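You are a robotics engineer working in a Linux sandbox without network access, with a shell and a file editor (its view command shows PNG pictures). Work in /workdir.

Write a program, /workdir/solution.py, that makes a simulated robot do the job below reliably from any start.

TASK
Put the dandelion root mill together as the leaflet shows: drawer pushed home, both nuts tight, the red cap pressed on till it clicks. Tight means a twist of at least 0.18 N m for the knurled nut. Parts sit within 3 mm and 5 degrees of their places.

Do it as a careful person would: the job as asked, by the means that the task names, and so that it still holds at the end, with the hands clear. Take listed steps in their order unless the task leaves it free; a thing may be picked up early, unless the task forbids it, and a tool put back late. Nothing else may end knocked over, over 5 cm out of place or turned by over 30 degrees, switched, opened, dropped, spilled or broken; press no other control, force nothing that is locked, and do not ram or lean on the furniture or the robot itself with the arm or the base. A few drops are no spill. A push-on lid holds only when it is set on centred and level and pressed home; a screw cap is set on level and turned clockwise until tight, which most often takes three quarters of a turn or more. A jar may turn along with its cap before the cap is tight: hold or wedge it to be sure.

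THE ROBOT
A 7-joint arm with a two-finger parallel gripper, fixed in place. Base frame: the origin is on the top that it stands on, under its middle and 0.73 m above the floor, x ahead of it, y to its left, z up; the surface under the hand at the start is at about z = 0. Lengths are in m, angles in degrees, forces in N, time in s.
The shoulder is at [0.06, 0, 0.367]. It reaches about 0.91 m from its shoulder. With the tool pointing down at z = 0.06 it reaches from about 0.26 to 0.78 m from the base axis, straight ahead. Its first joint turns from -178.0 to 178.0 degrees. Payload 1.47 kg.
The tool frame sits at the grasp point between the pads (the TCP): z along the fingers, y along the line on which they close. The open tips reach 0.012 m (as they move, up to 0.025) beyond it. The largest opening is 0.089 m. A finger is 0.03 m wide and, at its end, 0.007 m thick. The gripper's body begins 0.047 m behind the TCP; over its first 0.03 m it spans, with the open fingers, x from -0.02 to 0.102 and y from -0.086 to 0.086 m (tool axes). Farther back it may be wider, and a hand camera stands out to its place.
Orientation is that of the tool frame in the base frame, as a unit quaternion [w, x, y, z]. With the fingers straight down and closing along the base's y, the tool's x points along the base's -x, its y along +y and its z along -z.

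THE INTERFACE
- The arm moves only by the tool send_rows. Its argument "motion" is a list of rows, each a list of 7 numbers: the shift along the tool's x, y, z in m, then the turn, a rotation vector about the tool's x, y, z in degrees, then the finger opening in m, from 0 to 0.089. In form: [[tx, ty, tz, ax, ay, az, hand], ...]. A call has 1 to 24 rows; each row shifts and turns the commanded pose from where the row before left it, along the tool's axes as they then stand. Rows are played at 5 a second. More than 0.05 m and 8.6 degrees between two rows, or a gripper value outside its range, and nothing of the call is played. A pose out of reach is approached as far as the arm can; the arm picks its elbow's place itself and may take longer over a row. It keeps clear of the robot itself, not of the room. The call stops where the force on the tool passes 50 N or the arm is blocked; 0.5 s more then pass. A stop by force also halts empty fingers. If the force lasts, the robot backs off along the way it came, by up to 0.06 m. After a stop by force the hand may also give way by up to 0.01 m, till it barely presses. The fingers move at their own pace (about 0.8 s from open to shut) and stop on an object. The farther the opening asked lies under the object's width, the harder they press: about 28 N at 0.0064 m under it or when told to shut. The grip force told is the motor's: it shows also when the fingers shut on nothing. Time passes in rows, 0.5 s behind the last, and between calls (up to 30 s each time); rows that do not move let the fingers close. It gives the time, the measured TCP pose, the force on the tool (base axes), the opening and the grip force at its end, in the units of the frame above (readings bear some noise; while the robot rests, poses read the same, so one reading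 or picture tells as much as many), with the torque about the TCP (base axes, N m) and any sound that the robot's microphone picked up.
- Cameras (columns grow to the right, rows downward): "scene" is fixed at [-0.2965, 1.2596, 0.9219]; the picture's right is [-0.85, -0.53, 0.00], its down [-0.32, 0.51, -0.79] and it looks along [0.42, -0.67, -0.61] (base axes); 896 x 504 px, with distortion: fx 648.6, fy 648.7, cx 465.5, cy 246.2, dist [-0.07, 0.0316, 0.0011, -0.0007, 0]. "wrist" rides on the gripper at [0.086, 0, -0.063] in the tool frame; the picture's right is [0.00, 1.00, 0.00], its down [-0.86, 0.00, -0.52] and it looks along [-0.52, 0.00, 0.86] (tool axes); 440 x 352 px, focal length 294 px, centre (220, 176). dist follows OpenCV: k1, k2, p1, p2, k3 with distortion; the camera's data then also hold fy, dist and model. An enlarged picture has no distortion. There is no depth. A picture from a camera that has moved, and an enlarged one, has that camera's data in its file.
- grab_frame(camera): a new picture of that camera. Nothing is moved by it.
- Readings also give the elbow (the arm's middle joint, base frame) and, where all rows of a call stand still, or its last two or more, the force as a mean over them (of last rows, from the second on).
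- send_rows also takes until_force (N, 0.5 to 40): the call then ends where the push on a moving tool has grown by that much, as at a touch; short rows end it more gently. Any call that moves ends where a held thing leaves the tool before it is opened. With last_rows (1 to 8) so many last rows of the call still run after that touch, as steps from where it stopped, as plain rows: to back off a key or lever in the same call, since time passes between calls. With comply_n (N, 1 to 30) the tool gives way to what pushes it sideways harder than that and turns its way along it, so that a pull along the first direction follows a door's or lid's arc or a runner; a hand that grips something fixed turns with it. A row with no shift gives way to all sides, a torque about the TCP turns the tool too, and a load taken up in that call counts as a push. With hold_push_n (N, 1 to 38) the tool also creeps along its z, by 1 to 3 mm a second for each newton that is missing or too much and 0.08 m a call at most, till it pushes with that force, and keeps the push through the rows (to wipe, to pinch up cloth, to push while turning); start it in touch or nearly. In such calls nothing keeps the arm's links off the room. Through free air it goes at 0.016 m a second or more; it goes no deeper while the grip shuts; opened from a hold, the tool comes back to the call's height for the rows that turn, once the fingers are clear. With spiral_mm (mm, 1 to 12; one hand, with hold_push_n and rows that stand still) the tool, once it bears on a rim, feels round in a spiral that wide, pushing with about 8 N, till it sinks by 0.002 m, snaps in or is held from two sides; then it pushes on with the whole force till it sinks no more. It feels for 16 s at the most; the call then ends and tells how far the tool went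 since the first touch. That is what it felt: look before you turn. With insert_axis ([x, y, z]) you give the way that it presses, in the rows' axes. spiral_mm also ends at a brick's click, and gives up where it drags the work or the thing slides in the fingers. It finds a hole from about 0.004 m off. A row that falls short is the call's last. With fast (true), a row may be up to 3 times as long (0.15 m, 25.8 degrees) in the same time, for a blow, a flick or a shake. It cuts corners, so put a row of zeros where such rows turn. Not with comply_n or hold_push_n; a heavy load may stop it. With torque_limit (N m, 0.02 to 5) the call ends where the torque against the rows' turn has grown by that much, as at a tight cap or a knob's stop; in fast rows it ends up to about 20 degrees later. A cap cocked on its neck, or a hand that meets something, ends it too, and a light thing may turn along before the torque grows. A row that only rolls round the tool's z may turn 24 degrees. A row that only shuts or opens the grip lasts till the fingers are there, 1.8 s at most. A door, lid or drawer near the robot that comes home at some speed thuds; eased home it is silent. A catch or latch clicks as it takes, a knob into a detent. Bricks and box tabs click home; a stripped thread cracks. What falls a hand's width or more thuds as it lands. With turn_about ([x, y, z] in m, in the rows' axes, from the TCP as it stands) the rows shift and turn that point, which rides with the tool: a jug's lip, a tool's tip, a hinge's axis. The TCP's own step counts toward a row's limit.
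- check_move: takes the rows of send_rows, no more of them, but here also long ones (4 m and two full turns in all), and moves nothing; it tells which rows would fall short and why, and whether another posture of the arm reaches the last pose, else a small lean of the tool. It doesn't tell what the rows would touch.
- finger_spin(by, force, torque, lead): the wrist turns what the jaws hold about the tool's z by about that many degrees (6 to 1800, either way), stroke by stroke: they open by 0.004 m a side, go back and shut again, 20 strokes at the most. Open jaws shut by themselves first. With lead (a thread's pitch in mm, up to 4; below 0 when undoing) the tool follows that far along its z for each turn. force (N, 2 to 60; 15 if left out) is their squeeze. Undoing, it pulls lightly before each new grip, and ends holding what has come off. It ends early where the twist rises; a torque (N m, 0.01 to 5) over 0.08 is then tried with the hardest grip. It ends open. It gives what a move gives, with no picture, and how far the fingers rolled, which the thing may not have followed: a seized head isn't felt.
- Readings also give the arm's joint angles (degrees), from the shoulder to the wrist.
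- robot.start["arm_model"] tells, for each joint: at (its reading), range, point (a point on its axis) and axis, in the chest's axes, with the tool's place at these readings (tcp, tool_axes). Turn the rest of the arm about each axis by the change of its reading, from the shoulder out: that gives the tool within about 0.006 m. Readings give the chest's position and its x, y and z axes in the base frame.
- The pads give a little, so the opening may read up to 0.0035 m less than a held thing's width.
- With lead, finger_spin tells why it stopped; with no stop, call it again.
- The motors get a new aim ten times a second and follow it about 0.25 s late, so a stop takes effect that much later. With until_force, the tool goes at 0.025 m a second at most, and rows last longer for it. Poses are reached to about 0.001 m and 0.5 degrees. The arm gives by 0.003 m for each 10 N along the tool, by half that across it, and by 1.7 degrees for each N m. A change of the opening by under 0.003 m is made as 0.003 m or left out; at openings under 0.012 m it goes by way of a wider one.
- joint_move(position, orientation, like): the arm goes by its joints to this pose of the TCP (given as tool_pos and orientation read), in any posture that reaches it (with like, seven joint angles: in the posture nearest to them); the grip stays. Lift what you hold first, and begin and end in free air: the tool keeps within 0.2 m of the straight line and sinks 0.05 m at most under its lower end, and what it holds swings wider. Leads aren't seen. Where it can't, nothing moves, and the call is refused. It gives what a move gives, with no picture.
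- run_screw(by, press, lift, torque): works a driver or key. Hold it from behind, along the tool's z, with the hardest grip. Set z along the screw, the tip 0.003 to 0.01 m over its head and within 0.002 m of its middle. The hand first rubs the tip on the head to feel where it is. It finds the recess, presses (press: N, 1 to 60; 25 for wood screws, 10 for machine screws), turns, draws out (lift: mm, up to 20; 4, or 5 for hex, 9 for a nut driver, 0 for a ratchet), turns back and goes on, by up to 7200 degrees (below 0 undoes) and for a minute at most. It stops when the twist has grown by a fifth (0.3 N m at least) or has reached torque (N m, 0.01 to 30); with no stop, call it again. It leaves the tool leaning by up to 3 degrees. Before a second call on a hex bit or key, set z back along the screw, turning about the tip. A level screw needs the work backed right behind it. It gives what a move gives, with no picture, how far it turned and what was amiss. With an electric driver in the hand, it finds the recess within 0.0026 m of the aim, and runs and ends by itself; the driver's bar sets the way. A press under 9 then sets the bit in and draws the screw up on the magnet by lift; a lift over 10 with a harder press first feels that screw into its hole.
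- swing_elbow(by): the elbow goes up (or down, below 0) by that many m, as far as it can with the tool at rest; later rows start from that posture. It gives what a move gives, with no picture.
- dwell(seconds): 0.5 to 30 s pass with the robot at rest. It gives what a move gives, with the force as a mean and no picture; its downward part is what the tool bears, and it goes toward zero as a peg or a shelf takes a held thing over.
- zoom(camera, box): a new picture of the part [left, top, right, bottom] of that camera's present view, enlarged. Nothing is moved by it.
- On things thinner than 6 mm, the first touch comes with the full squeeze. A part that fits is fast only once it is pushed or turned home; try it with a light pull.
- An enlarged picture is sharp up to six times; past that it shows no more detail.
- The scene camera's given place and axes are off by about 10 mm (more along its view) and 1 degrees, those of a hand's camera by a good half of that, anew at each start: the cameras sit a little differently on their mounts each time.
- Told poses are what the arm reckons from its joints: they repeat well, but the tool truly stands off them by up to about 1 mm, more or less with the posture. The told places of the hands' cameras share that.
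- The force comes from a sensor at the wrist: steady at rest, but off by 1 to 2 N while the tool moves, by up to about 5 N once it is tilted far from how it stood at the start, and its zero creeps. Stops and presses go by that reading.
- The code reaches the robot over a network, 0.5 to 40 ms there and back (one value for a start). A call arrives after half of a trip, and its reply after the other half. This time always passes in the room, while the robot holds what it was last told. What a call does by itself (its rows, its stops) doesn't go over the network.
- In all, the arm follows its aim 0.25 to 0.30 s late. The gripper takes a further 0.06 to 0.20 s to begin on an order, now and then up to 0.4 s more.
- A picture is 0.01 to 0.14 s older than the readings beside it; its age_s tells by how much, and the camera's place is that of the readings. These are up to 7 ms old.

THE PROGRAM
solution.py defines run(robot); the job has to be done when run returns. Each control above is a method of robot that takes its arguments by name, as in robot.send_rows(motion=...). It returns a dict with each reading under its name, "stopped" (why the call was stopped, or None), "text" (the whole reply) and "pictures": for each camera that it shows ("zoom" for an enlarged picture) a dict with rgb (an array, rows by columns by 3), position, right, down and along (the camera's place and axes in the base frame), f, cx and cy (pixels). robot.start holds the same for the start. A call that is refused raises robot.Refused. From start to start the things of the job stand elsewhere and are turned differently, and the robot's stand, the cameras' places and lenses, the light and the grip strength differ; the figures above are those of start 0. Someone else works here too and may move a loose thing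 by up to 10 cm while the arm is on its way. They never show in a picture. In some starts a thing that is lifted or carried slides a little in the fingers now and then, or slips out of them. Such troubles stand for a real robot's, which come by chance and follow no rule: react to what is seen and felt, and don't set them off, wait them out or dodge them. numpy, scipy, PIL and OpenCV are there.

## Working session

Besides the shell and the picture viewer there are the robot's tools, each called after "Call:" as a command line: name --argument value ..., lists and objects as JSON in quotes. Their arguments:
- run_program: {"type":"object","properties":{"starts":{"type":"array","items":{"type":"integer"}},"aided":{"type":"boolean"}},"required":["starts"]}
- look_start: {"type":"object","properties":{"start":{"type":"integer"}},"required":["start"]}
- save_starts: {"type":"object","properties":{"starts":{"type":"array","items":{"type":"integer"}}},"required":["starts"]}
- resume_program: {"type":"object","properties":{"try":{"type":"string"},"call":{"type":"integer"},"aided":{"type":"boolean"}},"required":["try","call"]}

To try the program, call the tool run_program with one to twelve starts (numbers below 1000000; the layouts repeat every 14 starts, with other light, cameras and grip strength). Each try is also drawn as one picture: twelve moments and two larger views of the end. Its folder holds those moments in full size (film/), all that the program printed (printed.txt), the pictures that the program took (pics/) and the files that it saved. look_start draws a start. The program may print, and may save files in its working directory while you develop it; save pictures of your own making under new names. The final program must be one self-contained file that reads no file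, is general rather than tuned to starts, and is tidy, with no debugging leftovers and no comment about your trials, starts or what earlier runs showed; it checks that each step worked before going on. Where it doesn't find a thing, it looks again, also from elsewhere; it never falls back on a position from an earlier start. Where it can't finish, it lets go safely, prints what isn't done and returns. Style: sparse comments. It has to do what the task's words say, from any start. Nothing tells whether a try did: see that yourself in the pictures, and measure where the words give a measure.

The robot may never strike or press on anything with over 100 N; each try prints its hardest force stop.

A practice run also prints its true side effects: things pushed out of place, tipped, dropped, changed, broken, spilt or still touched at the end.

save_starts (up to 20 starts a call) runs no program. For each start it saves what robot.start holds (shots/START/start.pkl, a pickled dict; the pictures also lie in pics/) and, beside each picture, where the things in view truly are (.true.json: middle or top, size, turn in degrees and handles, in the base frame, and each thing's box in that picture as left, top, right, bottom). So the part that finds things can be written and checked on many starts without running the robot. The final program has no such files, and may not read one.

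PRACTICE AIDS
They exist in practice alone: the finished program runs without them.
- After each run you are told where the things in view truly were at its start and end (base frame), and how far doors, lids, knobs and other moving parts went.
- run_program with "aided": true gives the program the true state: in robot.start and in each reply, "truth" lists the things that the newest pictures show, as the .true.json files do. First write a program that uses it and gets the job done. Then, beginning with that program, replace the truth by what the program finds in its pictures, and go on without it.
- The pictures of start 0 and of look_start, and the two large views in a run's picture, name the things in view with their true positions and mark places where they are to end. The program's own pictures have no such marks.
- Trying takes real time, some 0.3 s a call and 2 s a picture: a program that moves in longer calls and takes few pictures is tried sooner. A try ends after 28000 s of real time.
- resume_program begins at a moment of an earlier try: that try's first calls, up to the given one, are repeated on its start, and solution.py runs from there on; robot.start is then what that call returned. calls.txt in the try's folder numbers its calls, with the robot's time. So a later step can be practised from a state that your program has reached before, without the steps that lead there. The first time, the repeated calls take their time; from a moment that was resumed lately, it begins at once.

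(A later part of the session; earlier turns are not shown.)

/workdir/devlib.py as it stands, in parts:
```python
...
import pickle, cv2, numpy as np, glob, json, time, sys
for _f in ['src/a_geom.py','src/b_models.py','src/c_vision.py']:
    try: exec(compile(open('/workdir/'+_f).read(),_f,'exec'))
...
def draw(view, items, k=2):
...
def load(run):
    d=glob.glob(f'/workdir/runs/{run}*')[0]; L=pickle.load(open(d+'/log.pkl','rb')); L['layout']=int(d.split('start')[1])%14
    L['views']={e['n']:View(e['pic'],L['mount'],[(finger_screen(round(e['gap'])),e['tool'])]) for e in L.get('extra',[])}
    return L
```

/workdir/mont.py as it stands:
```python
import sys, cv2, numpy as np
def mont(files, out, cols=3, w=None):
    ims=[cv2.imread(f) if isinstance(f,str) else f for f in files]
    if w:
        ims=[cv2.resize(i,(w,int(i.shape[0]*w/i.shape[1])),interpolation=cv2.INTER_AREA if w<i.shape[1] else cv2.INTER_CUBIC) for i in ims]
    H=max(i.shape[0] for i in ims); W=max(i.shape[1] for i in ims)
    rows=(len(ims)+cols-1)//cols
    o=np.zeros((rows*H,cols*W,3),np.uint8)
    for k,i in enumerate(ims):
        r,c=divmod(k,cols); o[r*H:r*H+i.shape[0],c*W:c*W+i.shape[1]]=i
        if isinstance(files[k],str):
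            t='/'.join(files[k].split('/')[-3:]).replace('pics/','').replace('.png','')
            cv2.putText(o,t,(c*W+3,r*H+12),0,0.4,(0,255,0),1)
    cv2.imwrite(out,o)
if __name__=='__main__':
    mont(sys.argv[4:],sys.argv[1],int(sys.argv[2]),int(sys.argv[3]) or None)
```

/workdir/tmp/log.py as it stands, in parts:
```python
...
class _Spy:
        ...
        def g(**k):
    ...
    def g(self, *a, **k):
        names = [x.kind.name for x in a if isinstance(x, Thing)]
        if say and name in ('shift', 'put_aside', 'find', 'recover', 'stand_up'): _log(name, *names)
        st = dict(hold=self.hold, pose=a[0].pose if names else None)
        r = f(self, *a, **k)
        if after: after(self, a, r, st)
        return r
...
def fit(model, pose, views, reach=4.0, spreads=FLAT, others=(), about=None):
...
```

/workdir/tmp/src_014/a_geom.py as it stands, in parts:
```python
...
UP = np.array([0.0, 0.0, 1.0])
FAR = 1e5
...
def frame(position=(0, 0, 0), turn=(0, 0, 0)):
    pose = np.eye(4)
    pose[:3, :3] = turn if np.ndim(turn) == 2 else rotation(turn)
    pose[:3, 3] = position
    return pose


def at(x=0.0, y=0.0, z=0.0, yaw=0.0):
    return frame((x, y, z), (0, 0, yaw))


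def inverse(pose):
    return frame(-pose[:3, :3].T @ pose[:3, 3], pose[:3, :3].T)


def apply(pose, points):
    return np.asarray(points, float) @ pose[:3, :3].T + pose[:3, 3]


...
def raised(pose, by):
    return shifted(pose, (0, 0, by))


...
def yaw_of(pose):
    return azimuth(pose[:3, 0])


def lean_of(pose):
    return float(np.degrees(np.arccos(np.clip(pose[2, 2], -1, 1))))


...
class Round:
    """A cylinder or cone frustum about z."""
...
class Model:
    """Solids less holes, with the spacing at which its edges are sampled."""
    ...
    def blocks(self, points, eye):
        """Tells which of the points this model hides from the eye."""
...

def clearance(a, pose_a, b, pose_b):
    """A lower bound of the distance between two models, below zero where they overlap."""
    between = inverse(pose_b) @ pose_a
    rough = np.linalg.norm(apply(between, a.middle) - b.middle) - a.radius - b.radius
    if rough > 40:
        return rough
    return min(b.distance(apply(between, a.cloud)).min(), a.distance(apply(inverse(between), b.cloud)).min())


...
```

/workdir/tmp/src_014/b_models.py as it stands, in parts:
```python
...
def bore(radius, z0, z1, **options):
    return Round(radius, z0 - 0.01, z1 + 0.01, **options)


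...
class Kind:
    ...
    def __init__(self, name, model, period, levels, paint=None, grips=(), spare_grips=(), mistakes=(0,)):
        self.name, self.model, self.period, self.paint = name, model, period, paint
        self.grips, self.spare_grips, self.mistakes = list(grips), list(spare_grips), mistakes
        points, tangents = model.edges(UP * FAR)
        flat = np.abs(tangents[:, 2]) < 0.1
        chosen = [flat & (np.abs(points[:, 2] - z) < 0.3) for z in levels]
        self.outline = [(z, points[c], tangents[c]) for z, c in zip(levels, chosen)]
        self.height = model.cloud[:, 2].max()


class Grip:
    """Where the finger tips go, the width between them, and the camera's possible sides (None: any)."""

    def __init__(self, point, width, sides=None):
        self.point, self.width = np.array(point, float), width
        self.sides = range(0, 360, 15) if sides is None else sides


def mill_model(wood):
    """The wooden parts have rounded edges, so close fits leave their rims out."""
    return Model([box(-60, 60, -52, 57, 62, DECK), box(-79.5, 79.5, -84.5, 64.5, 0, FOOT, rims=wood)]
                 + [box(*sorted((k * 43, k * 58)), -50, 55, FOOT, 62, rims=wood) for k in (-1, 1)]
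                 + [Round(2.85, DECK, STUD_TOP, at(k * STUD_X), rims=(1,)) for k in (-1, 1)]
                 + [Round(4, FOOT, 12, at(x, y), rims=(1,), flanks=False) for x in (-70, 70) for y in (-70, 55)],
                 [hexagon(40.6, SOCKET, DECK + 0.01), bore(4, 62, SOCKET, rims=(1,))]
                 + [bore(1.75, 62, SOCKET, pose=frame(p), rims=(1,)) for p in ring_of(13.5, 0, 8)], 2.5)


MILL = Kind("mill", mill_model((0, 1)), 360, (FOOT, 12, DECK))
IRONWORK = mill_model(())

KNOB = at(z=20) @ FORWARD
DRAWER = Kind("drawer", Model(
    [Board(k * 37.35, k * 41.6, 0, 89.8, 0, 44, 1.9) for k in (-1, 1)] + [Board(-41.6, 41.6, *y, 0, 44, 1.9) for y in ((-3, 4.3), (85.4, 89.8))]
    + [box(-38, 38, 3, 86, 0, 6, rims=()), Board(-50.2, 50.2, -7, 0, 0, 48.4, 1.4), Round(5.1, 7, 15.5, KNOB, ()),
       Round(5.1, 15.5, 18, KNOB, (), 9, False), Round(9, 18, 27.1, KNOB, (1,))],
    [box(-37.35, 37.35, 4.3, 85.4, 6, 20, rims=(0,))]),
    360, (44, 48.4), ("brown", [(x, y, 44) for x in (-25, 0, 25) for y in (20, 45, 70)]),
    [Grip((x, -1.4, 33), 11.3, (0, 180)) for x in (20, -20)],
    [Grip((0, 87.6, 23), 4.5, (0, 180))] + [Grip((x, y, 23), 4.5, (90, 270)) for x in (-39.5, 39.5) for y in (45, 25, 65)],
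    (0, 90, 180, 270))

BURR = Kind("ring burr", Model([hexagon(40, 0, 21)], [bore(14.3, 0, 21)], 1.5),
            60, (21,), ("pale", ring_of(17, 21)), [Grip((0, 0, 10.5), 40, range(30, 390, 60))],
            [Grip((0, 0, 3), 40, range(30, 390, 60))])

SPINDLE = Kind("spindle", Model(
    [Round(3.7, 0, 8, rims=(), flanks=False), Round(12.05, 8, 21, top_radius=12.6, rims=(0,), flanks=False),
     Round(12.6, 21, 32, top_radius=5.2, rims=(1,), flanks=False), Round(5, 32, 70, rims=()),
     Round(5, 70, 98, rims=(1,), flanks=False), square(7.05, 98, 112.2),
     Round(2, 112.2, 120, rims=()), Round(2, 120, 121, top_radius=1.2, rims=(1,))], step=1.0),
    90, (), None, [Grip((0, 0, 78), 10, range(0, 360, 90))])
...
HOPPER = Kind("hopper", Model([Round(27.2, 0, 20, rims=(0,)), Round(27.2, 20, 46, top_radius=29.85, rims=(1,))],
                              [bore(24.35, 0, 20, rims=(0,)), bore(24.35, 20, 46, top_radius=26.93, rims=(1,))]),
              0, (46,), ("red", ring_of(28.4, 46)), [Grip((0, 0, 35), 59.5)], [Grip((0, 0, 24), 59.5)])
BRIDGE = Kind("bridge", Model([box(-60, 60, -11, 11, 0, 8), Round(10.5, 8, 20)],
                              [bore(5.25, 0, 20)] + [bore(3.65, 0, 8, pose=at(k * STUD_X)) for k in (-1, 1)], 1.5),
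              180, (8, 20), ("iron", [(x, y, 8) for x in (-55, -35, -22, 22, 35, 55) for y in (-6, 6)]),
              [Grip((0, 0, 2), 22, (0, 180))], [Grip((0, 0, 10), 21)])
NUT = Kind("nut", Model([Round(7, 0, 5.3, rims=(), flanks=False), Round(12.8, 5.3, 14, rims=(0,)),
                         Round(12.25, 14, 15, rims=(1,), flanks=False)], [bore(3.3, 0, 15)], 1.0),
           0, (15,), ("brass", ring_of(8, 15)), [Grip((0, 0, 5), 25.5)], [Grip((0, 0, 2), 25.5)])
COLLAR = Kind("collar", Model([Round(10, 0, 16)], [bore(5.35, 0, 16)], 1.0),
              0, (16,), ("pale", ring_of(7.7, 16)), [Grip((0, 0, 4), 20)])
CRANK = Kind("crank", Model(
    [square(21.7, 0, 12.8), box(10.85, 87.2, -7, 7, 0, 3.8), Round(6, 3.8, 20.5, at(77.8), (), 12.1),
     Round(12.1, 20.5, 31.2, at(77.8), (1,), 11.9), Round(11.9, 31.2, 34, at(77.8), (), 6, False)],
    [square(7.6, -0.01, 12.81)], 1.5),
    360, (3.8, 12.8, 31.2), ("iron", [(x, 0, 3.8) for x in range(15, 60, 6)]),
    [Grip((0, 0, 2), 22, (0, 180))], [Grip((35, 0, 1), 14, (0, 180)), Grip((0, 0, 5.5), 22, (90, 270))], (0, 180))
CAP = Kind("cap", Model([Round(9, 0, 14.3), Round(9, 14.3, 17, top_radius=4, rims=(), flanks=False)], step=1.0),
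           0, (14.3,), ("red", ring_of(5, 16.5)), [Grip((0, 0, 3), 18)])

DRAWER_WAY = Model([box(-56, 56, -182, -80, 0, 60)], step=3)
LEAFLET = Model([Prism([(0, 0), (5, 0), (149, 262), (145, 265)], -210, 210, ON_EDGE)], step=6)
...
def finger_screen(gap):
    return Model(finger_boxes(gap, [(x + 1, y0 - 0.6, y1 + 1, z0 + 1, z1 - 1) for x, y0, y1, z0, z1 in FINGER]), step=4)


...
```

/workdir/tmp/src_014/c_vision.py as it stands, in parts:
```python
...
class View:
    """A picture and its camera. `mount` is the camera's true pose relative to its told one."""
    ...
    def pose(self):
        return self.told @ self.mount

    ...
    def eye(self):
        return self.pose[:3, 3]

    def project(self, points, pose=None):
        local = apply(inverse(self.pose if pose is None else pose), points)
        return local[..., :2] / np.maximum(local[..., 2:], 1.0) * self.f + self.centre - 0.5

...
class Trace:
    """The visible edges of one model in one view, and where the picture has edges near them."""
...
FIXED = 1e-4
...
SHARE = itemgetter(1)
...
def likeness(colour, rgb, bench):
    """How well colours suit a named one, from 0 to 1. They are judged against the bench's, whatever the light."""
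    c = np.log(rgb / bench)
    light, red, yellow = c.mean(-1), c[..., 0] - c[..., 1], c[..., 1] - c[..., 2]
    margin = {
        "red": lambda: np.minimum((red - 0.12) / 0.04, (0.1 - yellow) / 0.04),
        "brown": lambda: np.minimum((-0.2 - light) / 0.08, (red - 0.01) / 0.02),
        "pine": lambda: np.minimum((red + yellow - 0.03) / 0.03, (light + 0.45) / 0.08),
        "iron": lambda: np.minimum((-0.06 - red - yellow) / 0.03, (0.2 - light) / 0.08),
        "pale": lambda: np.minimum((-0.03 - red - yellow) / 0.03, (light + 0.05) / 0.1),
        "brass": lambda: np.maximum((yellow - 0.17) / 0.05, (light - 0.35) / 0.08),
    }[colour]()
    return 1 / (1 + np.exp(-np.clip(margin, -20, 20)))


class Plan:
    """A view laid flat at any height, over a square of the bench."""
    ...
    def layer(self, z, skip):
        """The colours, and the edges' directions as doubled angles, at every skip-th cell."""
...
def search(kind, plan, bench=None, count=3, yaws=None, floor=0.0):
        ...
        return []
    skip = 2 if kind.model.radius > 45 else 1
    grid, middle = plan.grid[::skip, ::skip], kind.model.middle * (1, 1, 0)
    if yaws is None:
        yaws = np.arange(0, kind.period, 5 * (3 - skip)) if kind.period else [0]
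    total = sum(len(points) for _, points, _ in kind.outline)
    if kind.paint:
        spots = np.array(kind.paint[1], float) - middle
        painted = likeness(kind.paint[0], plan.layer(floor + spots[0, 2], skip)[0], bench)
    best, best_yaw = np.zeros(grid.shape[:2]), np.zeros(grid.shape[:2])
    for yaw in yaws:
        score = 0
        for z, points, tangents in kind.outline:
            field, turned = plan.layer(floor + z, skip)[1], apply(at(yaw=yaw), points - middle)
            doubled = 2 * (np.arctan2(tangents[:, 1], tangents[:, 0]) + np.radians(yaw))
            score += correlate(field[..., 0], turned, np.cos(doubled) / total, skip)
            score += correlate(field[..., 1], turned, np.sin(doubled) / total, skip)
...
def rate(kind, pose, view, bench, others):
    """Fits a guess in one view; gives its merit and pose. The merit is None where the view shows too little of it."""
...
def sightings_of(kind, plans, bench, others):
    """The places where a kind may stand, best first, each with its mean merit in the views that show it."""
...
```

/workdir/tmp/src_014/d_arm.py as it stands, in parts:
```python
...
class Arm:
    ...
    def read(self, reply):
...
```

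View /workdir/tmp/m.png

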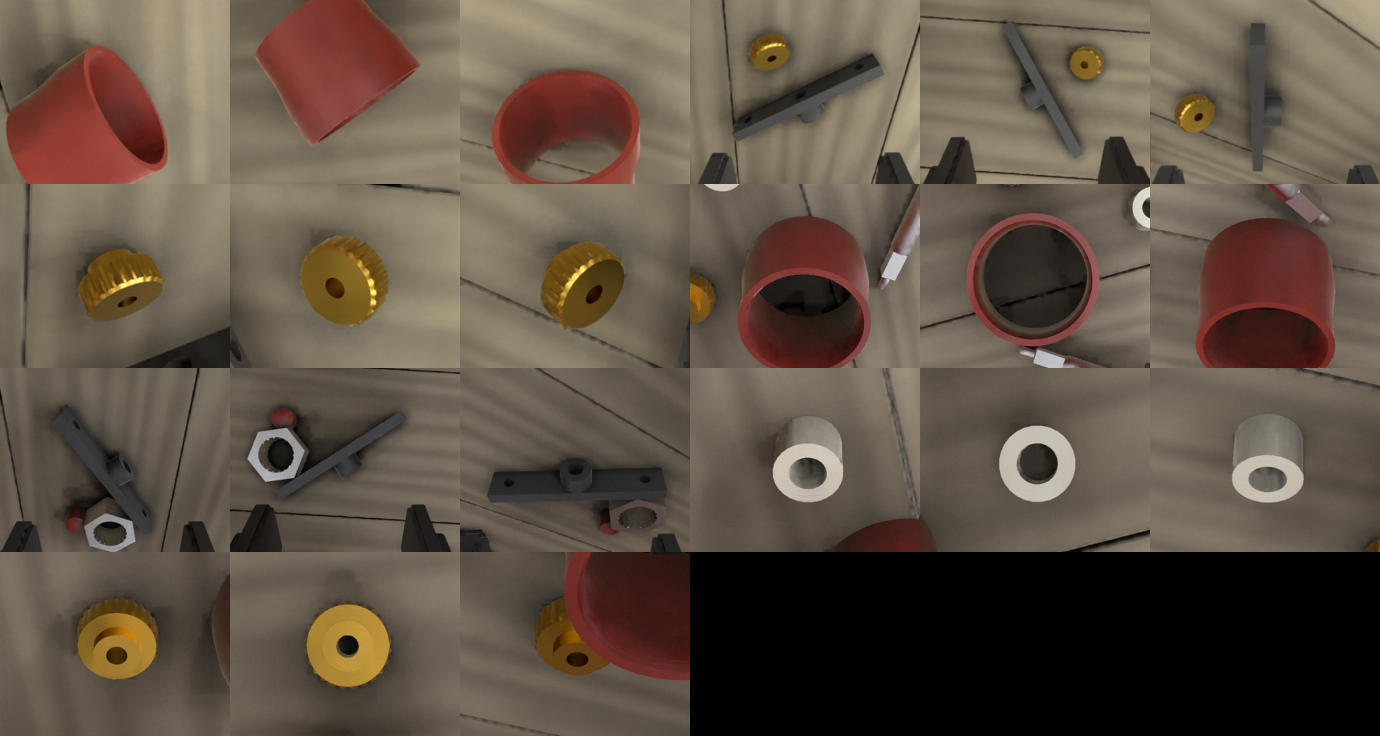

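```bash
cd /workdir && python3 - <<'E'
def sub(f,a,b):
    s=open(f).read(); assert s.count(a)==1,(f,a,s.count(a)); open(f,'w').write(s.replace(a,b))
a='src/a_geom.py'; b='src/b_models.py'; c='src/c_vision.py'
sub(a,'''def clearance(a, pose_a''','''class Turned(Model):
    """A model as it lies in another frame."""

    def __init__(self, model, pose):
        self.model, self.pose, self.back = model, pose, inverse(pose)
        self.cloud, self.middle, self.radius = apply(pose, model.cloud), apply(pose, model.middle), model.radius

    def distance(self, points):
        return self.model.distance(apply(self.back, points))

    def edges(self, eye):
        points, tangents = self.model.edges(apply(self.back, eye))
        return apply(self.pose, points), tangents @ self.pose[:3, :3].T


def clearance(a, pose_a''')
sub(b,'''        self.height = model.cloud[:, 2].max()


class Grip:
    """Where the finger tips go, the width between them, and the camera's possible sides (None: any)."""

    def __init__(self, point, width, sides=None):
        self.point, self.width = np.array(point, float), width
        self.sides = range(0, 360, 15) if sides is None else sides
''','''        self.height = model.cloud[:, 2].max()
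        self.part, self.rest, self.falls, self.rightings = self, np.eye(4), [], []


class Fall(Kind):
    """A way that a part may lie after a fall: turned by `yaw`, then tipped by `lean` so that its top goes toward x.

    `rest` is the part's pose in this kind's frame. rightings: the grips by which it is tipped back.
    """

    def __init__(self, part, lean, period, rightings, yaw=0.0, slope=0.0, model=None, grips=(), colour=None):
        model, turn = model or part.model, frame(turn=(0, lean, 0)) @ at(yaw=yaw) @ frame(turn=(0, slope, 0))
        rest = raised(turn, -apply(turn, model.cloud)[:, 2].min())
        model = Turned(model, rest)
        grid = np.mgrid[tuple(slice(low, high, 2) for low, high in zip(model.cloud.min(0), model.cloud.max(0)))].reshape(3, -1).T
        inside = grid[model.distance(grid) < -1]
        skin = inside[~model.blocks(inside + 2.5 * UP, UP * FAR)]
        super().__init__(part.name, model, period, (), (colour or part.paint[0], skin[::len(skin) // 20 + 1]), grips,
                         [Grip(g.point, g.width, (0, 180) if period else None, g.offset) for g in (*rightings, *grips)],
                         range(0, 360, 45 if model.radius < 25 else 180) if period else (0,))
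        points, tangents = model.edges(UP * FAR)
        levels = np.where(np.abs(tangents[:, 2]) < 0.7, np.round(points[:, 2] / 5) * 5, np.nan)
        self.outline = [(z, points[levels == z], tangents[levels == z]) for z in np.unique(levels[levels >= 0])]
        self.part, self.rest, self.rightings = part, rest, rightings
        part.falls.append(self)


class Grip:
    """Where the finger tips go, the width between them, and the camera's possible sides (None: any).

    offset: how far toward the camera's side the fingers stand. pitches: the hand's possible leans.
    turn: how the hand is turned from upright, in its own axes, to set a fallen thing down the right way.
    """

    def __init__(self, point, width, sides=None, offset=0.0, pitches=(0,), turn=(0, 65, 0)):
        self.point, self.width, self.offset, self.pitches, self.turn = np.array(point, float), width, offset, pitches, turn
        self.sides = range(0, 360, 15) if sides is None else sides
''')
sub(b,'''DRAWER_WAY = Model(''','''WHOLE_NUT = Model([Round(7, 0, 5.3), Round(12.7, 5.3, 14.2), Round(12.25, 14.2, 15, rims=(1,), flanks=False)], [bore(3.2, 0, 15)], 1.0)
WHOLE_CAP = Model(CAP.model.solids + [Round(4, 16, 17, rims=(1,), flanks=False)], [bore(2.2, 0, 10, rims=(0,))], 1.0)
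WHOLE_SPINDLE = Model([Round(3.7, 0, 8, rims=(0,)), Round(12.05, 8, 21, top_radius=12.6, rims=(0,)),
                       Round(12.6, 21, 32, top_radius=5.2, rims=(1,)), Round(5, 32, 98, rims=(1,)),
                       Round(4, 98, 112.2, rims=(1,)), Round(2, 112.2, 121, rims=(1,))], step=1.5)

Fall(HOPPER, 87, 360, [Grip((31, 0, 18), 58, (0,))])
Fall(HOPPER, 180, 0, [Grip((0, 0, 24), 55)])
Fall(BURR, 90, 360, [Grip((16, 0, 10), 46, (0,))])
Fall(BRIDGE, 90, 360, [Grip((25, 0, 3), 21, (0,), turn=(0, 58, 0))], yaw=90)
Fall(BRIDGE, 180, 180, [Grip((0, 0, 13), 22, (0, 180), turn=(side * 48, 0, 0)) for side in (-1, 1)])
Fall(NUT, 39, 360, [Grip((10, 0, 4), 25.5, (0,), turn=(0, 36, 0))], model=WHOLE_NUT)
Fall(NUT, 90, 360, [Grip((18, 0, 5), 25.5, (0,))], model=WHOLE_NUT)
Fall(NUT, 180, 0, [Grip((0, 0, 1.2), 25.5, offset=4, pitches=(15,))], model=WHOLE_NUT)
Fall(COLLAR, 90, 180, [Grip((8, 0, 3), 20, (0, 180), offset=9)])
Fall(CAP, 90, 360, [Grip((17, 0, 2.5), 18, (0,))], model=WHOLE_CAP)
Fall(CAP, 180, 0, [Grip((0, 0, 4), 18, offset=7)], model=WHOLE_CAP)
Fall(CRANK, 90, 360, [Grip((27, 77.8, 3), 24, (0,))], yaw=90)
Fall(CRANK, 90, 360, [Grip((27, -77.8, 3), 24, (0,))], yaw=-90)
Fall(CRANK, 180, 360, [Grip((0, 0, 4), 22, (0, 180), turn=(side * 40, 0, 0)) for side in (-1, 1)], slope=13.4)
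Fall(SPINDLE, 95.5, 360, [], model=WHOLE_SPINDLE, grips=[Grip((62, 0, 1.2), 10, (180,), pitches=(-45, -55, -35))], colour="steel")

DRAWER_WAY = Model(''')
sub(c,'''        "brass": lambda''','''        "steel": lambda: (-0.03 - red - yellow) / 0.03,
        "brass": lambda''')
sub(c,"plan.layer(floor + spots[0, 2], skip)[0]","plan.layer(floor + round(spots[:, 2].mean()), skip)[0]")
E
cat > tmp/l2.py <<'E'
from devlib import *
t=time.time()
NM={'mill hopper':HOPPER,'bearing bridge':BRIDGE,'knurled nut':NUT,'spacer collar':COLLAR,'spindle cap':CAP,'mill crank':CRANK,'burr spindle':SPINDLE,'ring burr':BURR}
ims=[]
for run in sys.argv[1:]:
    D=pickle.load(open(glob.glob(f'runs/{run}*')[0]+'/lying.pkl','rb'))
    for s in D['shots']:
        v=View(s['pic'],D['mount'],[(finger_screen(round(s['gap'])),s['tool'])]); c=np.array(s['truth']['centre'])*1000; K=NM[s['name']]
        plan=Plan(v,v.eye,420) if s['far'] else Plan(v,c,K.model.radius+40); out=[]; t=time.time()
        for k in ([K] if K is not SPINDLE else [])+K.falls:
            f=sightings_of(k,[plan],D['colour'],[])
            f=[x for x in f if K is not NUT or np.linalg.norm(apply(x[1],k.model.middle)-c)<40]
            out.append((f[0][0],k,f[0][1]) if f else (0,k,None))
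        m,k,p=max(out,key=lambda o:o[0])
        print(s['name'][-7:],s['truth']['tilt'],'far' if s['far'] else '   ',' '.join(f"{lean_of(o[1].rest):.0f}:{o[0]:.2f}" for o in out),None if p is None else (apply(p,k.model.middle)-c).round(0),f'{time.time()-t:.0f}s')
        if not s['far']: ims.append(cv2.resize(draw(v,[] if p is None else [(k.model,p)],1),(230,184),interpolation=cv2.INTER_AREA))
while len(ims)%6: ims.append(ims[0]*0)
cv2.imwrite('tmp/m.png',np.vstack([np.hstack(ims[i:i+6]) for i in range(0,len(ims),6)]))
E
time ./py -c "import devlib"; ./py tmp/l2.py 018 019
```

```text
 hopper 90 far 0:0.00 87:0.00 180:0.00 None 4s
 hopper 90     0:0.00 87:0.42 180:0.00 [-2. 14.  1.] 1s
 hopper 90     0:0.00 87:0.65 180:0.00 [-2. 14.  1.] 1s
 hopper 90     0:0.00 87:0.52 180:0.00 [-3. 14.  0.] 1s
 bridge 90 far 0:0.00 90:0.68 180:0.00 [ 2. -3.  0.] 2s
 bridge 90     0:0.31 90:0.73 180:0.00 [10.  6. -1.] 1s
 bridge 90     0:0.00 90:0.84 180:0.00 [1. 0. 0.] 1s
 bridge 90     0:0.00 90:0.85 180:0.32 [ 0.  0. -1.] 1s
led nut 39 far 0:0.40 39:0.72 90:0.00 180:0.00 [0. 0. 0.] 5s
led nut 39     0:0.44 39:0.76 90:0.43 180:0.00 [1. 1. 1.] 1s
led nut 39     0:0.41 39:0.78 90:0.00 180:0.34 [1. 1. 0.] 1s
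led nut 39     0:0.00 39:0.79 90:0.60 180:0.35 [ 1. -0.  1.] 1s
 hopper 180 far 0:0.00 87:0.00 180:0.00 None 4s
 hopper 180     0:0.00 87:0.42 180:0.63 [1. 1. 1.] 1s
 hopper 180     0:0.00 87:0.00 180:1.00 [0. 1. 1.] 1s
 hopper 180     0:0.00 87:0.51 180:0.81 [1. 0. 0.] 1s
 bridge 90 far 0:0.00 90:0.00 180:0.00 None 2s
 bridge 90     0:0.00 90:0.00 180:0.00 None 1s
 bridge 90     0:0.00 90:0.79 180:0.00 [-2. -2.  0.] 1s
 bridge 90     0:0.35 90:0.94 180:0.53 [ 1.  0. -0.] 1s
 collar 180 far 0:0.92 90:0.41 [ 1. -0.  0.] 1s
 collar 180     0:0.90 90:0.32 [ 1. -0.  0.] 1s
 collar 180     0:0.96 90:0.00 [ 1. -0.  0.] 1s
 collar 180     0:0.94 90:0.42 [ 1. -0. -0.] 1s
led nut 180 far 0:0.76 39:0.56 90:0.00 180:0.72 [ 2. -1.  3.] 5s
led nut 180     0:0.76 39:0.63 90:0.41 180:0.58 [ 3. -1.  1.] 1s
led nut 180     0:1.00 39:0.48 90:0.00 180:0.62 [ 1. -0.  2.] 1s
led nut 180     0:0.45 39:0.33 90:0.39 180:0.00 [ 2. -4.  1.] 2s
real	0m0.699s
user	0m0.597s
sys	0m0.051s
```

```bash
cd /workdir && cat > tmp/l3.py <<'E'
from devlib import *
ims=[]
def V(D,s): return View(s['pic'],D['mount'],[(finger_screen(round(s['gap'])),s['tool'])])
A=pickle.load(open('runs/018_start7/lying.pkl','rb')); B=pickle.load(open('runs/019_start12/lying.pkl','rb'))
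for D,i,k in ((B,13,NUT.falls[2]),(B,14,NUT.falls[2]),(A,9,NUT.falls[0]),(A,2,HOPPER.falls[0]),(A,0,HOPPER.falls[0]),(B,0,HOPPER.falls[1])):
    s=D['shots'][i]; v=V(D,s); c=np.array(s['truth']['centre'])*1000+((0,14,0) if k is HOPPER.falls[0] else 0)
    p,sh=max((fit(k.model,at(*c[:2],0,y)@frame(-k.model.middle*(1,1,0)),[v],4) for y in range(0,360 if k.period else 1,15)),key=SHARE)
    print(s['name'],sh,rate(k,p,v,D['colour'],[])[0], Trace(v,k.model,p).share)
    im=draw(v,[(k.model,p)],1)
    if s['far']:
        u=v.project(c).astype(int); x=np.clip(u[0]-110,0,880-220); y=np.clip(u[1]-88,0,704-176); im=cv2.resize(im[y:y+176,x:x+220],None,fx=2,fy=2)
    ims.append(im)
cv2.imwrite('tmp/m.png',np.vstack([np.hstack(ims[i:i+3]) for i in range(0,len(ims),3)]))
E
./py tmp/l3.py
```

```text
knurled nut 0.562992125984252 0.5741919875144958 1.0
knurled nut 0.6174863387978142 0.5933722853660583 1.0
knurled nut 0.7841409691629956 0.7675474286079407 1.0
mill hopper 0.6541353383458647 0.7314093708992004 0.8766233766233766
mill hopper 0.41700404858299595 0.2526153028011322 0.946360153256705
mill hopper 0.23157894736842105 0.16519705951213837 0.7026022304832714
```

View /workdir/tmp/m.png

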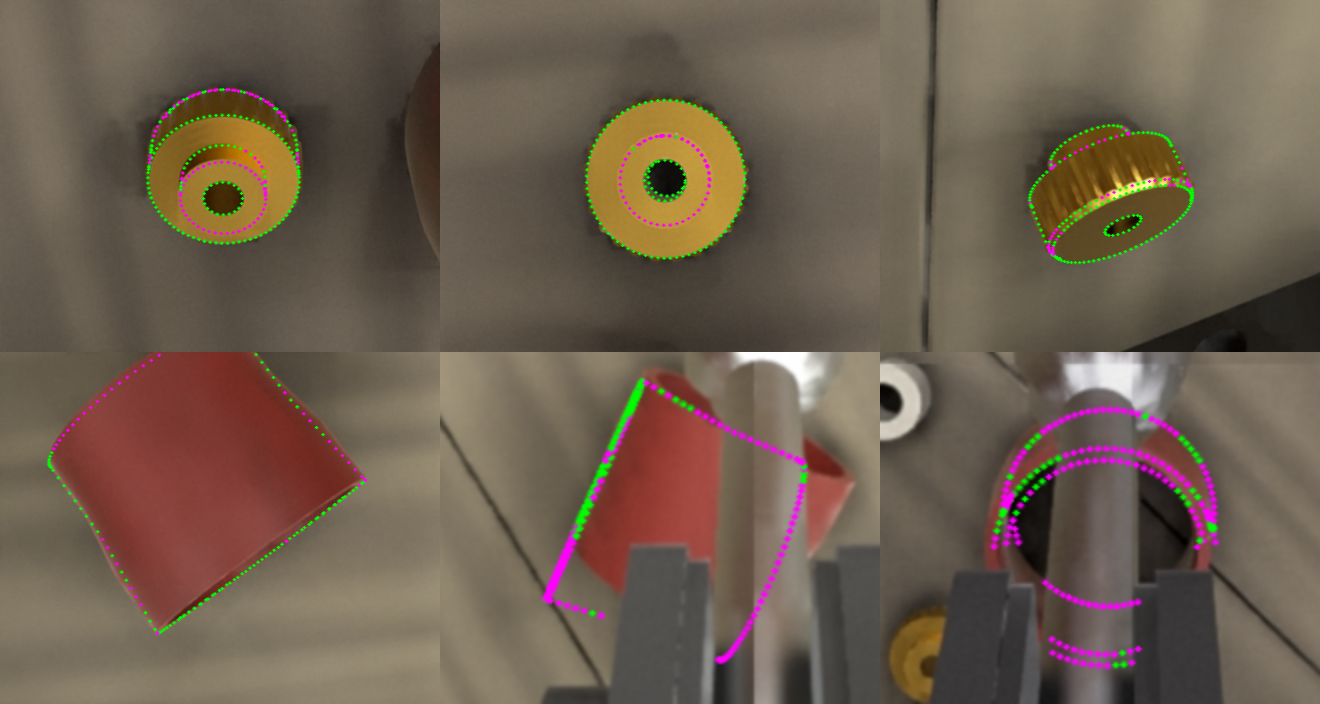

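```bash
cd /workdir && sed -i 's/Fall(HOPPER, 87, 360/Fall(HOPPER, 90, 360/; s/Fall(NUT, 180, 0, \[Grip((0, 0, 1.2), 25.5, offset=4, pitches=(15,))\], model=WHOLE_NUT)/Fall(NUT, 180, 0, [Grip((0, 0, 1.2), 25.5, offset=4, pitches=(15,))])/; s/WHOLE_NUT = Model(\[Round(7, 0, 5.3), Round(12.7, 5.3, 14.2), /WHOLE_NUT = Model([Round(7.2, 0, 5.3, rims=(0,)), Round(12.7, 5.3, 14.2, rims=(0,)), /' src/b_models.py && ./py tmp/l2.py 018 019 | grep -E "nut|hopper"; cat > tmp/l4.py <<'E'
from devlib import *
import collections
res=collections.defaultdict(list)
for d in sorted(glob.glob('runs/015_*')):
    L=pickle.load(open(d+'/log.pkl','rb')); col=[s['colour'] for s in L['states'].values() if s['colour'] is not None][0]
    for r in L['pics']:
        K=globals()[r['model'][0]] if r['model'] else None
        if r['who']!='inspect' or not getattr(K,'falls',0): continue
        v=View(r['pic'],r['mount'],[(finger_screen(round(r['gap'])),r['tool'])]); c=apply(r['after'],K.model.middle)
        plan=Plan(v,c,K.model.radius+40); o=[]
        for k in [K]+K.falls:
            f=[x for x in sightings_of(k,[plan],col,[]) if np.linalg.norm(apply(x[1],k.model.middle)-c)<30]; o.append(f[0][0] if f else 0)
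        res[K.name].append(o+[180-lean_of(r['tool'])])
        if max(o[1:])>o[0]-0.12: print(d,r['n'],K.name,np.array(o),round(180-lean_of(r['tool'])))
for k,v in res.items(): v=np.array(v); print(k,len(v),'min upright',v[:,0].min().round(2),'max falls',v[:,1:-1].max(0))
E
./py tmp/l4.py
```

```text
 hopper 90 far 0:0.00 90:0.44 180:0.00 [-11.  20.   1.] 4s
 hopper 90     0:0.00 90:0.00 180:0.00 None 1s
 hopper 90     0:0.00 90:0.42 180:0.00 [-3. 18.  1.] 1s
 hopper 90     0:0.00 90:0.40 180:0.00 [-1. 11.  1.] 1s
led nut 39 far 0:0.40 39:0.69 90:0.51 180:0.46 [0. 0. 0.] 5s
led nut 39     0:0.44 39:0.85 90:0.45 180:0.45 [1. 1. 1.] 1s
led nut 39     0:0.41 39:0.91 90:0.31 180:0.34 [ 1.  0. -0.] 1s
led nut 39     0:0.00 39:0.89 90:0.49 180:0.38 [ 1. -0.  1.] 1s
 hopper 180 far 0:0.00 90:0.00 180:0.00 None 4s
 hopper 180     0:0.00 90:0.33 180:0.63 [1. 1. 1.] 1s
 hopper 180     0:0.00 90:0.00 180:1.00 [0. 1. 1.] 1s
 hopper 180     0:0.00 90:0.43 180:0.81 [1. 0. 0.] 1s
led nut 180 far 0:0.76 39:0.61 90:0.40 180:0.93 [ 1.  0. -4.] 4s
led nut 180     0:0.76 39:0.57 90:0.47 180:0.85 [-1.  0. -5.] 1s
led nut 180     0:1.00 39:0.48 90:0.00 180:1.00 [ 1. -0.  2.] 1s
led nut 180     0:0.45 39:0.35 90:0.34 180:0.44 [ 2. -4.  1.] 1s
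runs/015_start20 254 nut [0.79 0.52 0.   0.77] 15
runs/015_start20 273 nut [0.76 0.51 0.   0.98] 15
runs/015_start20 291 nut [0.76 0.56 0.39 0.86] 0
runs/015_start21 185 nut [0.82 0.43 0.41 0.71] 0
runs/015_start21 345 cap [0.97 0.52 0.86] 0
runs/015_start23 291 nut [0.84 0.5  0.41 0.84] 15
runs/015_start23 424 cap [0.93 0.65 0.82] 0
runs/015_start25 263 nut [0.87 0.45 0.   0.79] 15
runs/015_start25 281 nut [0.79 0.36 0.4  0.76] 0
runs/015_start26 182 nut [0.82 0.53 0.37 0.8 ] 15
runs/015_start26 334 cap [0.96 0.58 0.92] 0
runs/015_start27 352 cap [0.98 0.65 0.91] 0
hopper 9 min upright 0.82 max falls [0.34 0.48]
ring burr 8 min upright 0.7 max falls [0.]
bridge 9 min upright 0.83 max falls [0.35 0.54]
nut 23 min upright 0.76 max falls [0.67 0.47 0.98]
collar 7 min upright 0.64 max falls [0.42]
crank 14 min upright 0.72 max falls [0.   0.   0.56]
cap 5 min upright 0.93 max falls [0.65 0.92]
```

```bash
cd /workdir && sed -i 's/Round(12.25, 14, 15, rims=(1,), flanks=False)\], \[bore(3.3, 0, 15)\], 1.0)/Round(12.25, 14, 15, rims=(1,), flanks=False)], [bore(3.3, 0, 15)] * 4, 1.0)/; s/\[bore(2.2, 0, 10, rims=(0,))\], 1.0)/[bore(2.2, 0, 10, rims=(0,))] * 3, 1.0)/' src/b_models.py && ./py tmp/l2.py 018 019 | grep -E "nut"; ./py tmp/l4.py | grep -E "nut|cap"; cat > tmp/l5.py <<'E'
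from devlib import *
A=pickle.load(open('runs/018_start7/lying.pkl','rb'))
def V(D,s): return View(s['pic'],D['mount'],[(finger_screen(round(s['gap'])),s['tool'])])
vs=[V(A,s) for s in A['shots'][1:4]]; k=HOPPER.falls[0]; ims=[]
for v in vs:
    p,sh=max((fit(k.model,at(527,120,0,y)@frame(-k.model.middle*(1,1,0)),[v],5,(30,30,2,FIXED,4,20)) for y in range(0,360,15)),key=SHARE)
    print(sh,lean_of(p@k.rest),apply(p,k.model.middle),yaw_of(p)); ims.append(draw(v,[(k.model,p)],1))
cv2.imwrite('tmp/m.png',np.hstack(ims))
E
./py tmp/l5.py
```

```text
led nut 39 far 0:0.40 39:0.69 90:0.51 180:0.42 [0. 0. 0.] 4s
led nut 39     0:0.00 39:0.85 90:0.45 180:0.37 [1. 1. 1.] 1s
led nut 39     0:0.46 39:0.91 90:0.31 180:0.45 [ 1.  0. -0.] 1s
led nut 39     0:0.00 39:0.89 90:0.49 180:0.31 [ 1. -0.  1.] 1s
led nut 180 far 0:0.56 39:0.61 90:0.40 180:0.91 [ 1. -0. -4.] 4s
led nut 180     0:0.00 39:0.57 90:0.47 180:0.90 [-0.  0. -5.] 1s
led nut 180     0:1.00 39:0.48 90:0.00 180:1.00 [ 1. -0.  2.] 1s
led nut 180     0:0.40 39:0.35 90:0.34 180:0.53 [ 1. -0. -4.] 1s
runs/015_start20 273 nut [0.64 0.51 0.   0.96] 15
runs/015_start20 291 nut [0.52 0.56 0.39 0.88] 0
runs/015_start23 291 nut [0.87 0.5  0.41 0.78] 15
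nut 23 min upright 0.52 max falls [0.67 0.47 0.96]
cap 5 min upright 0.93 max falls [0.65 0.84]
0.8826086956521739 83.47810379799856 [527.82 120.25  30.3 ] -61.05787814254933
0.7394957983193278 88.704784524556 [527.34 121.04  33.97] -60.99963204050082
0.8928571428571429 82.94425543514781 [527.18 120.01  29.74] -60.962581980736466
```

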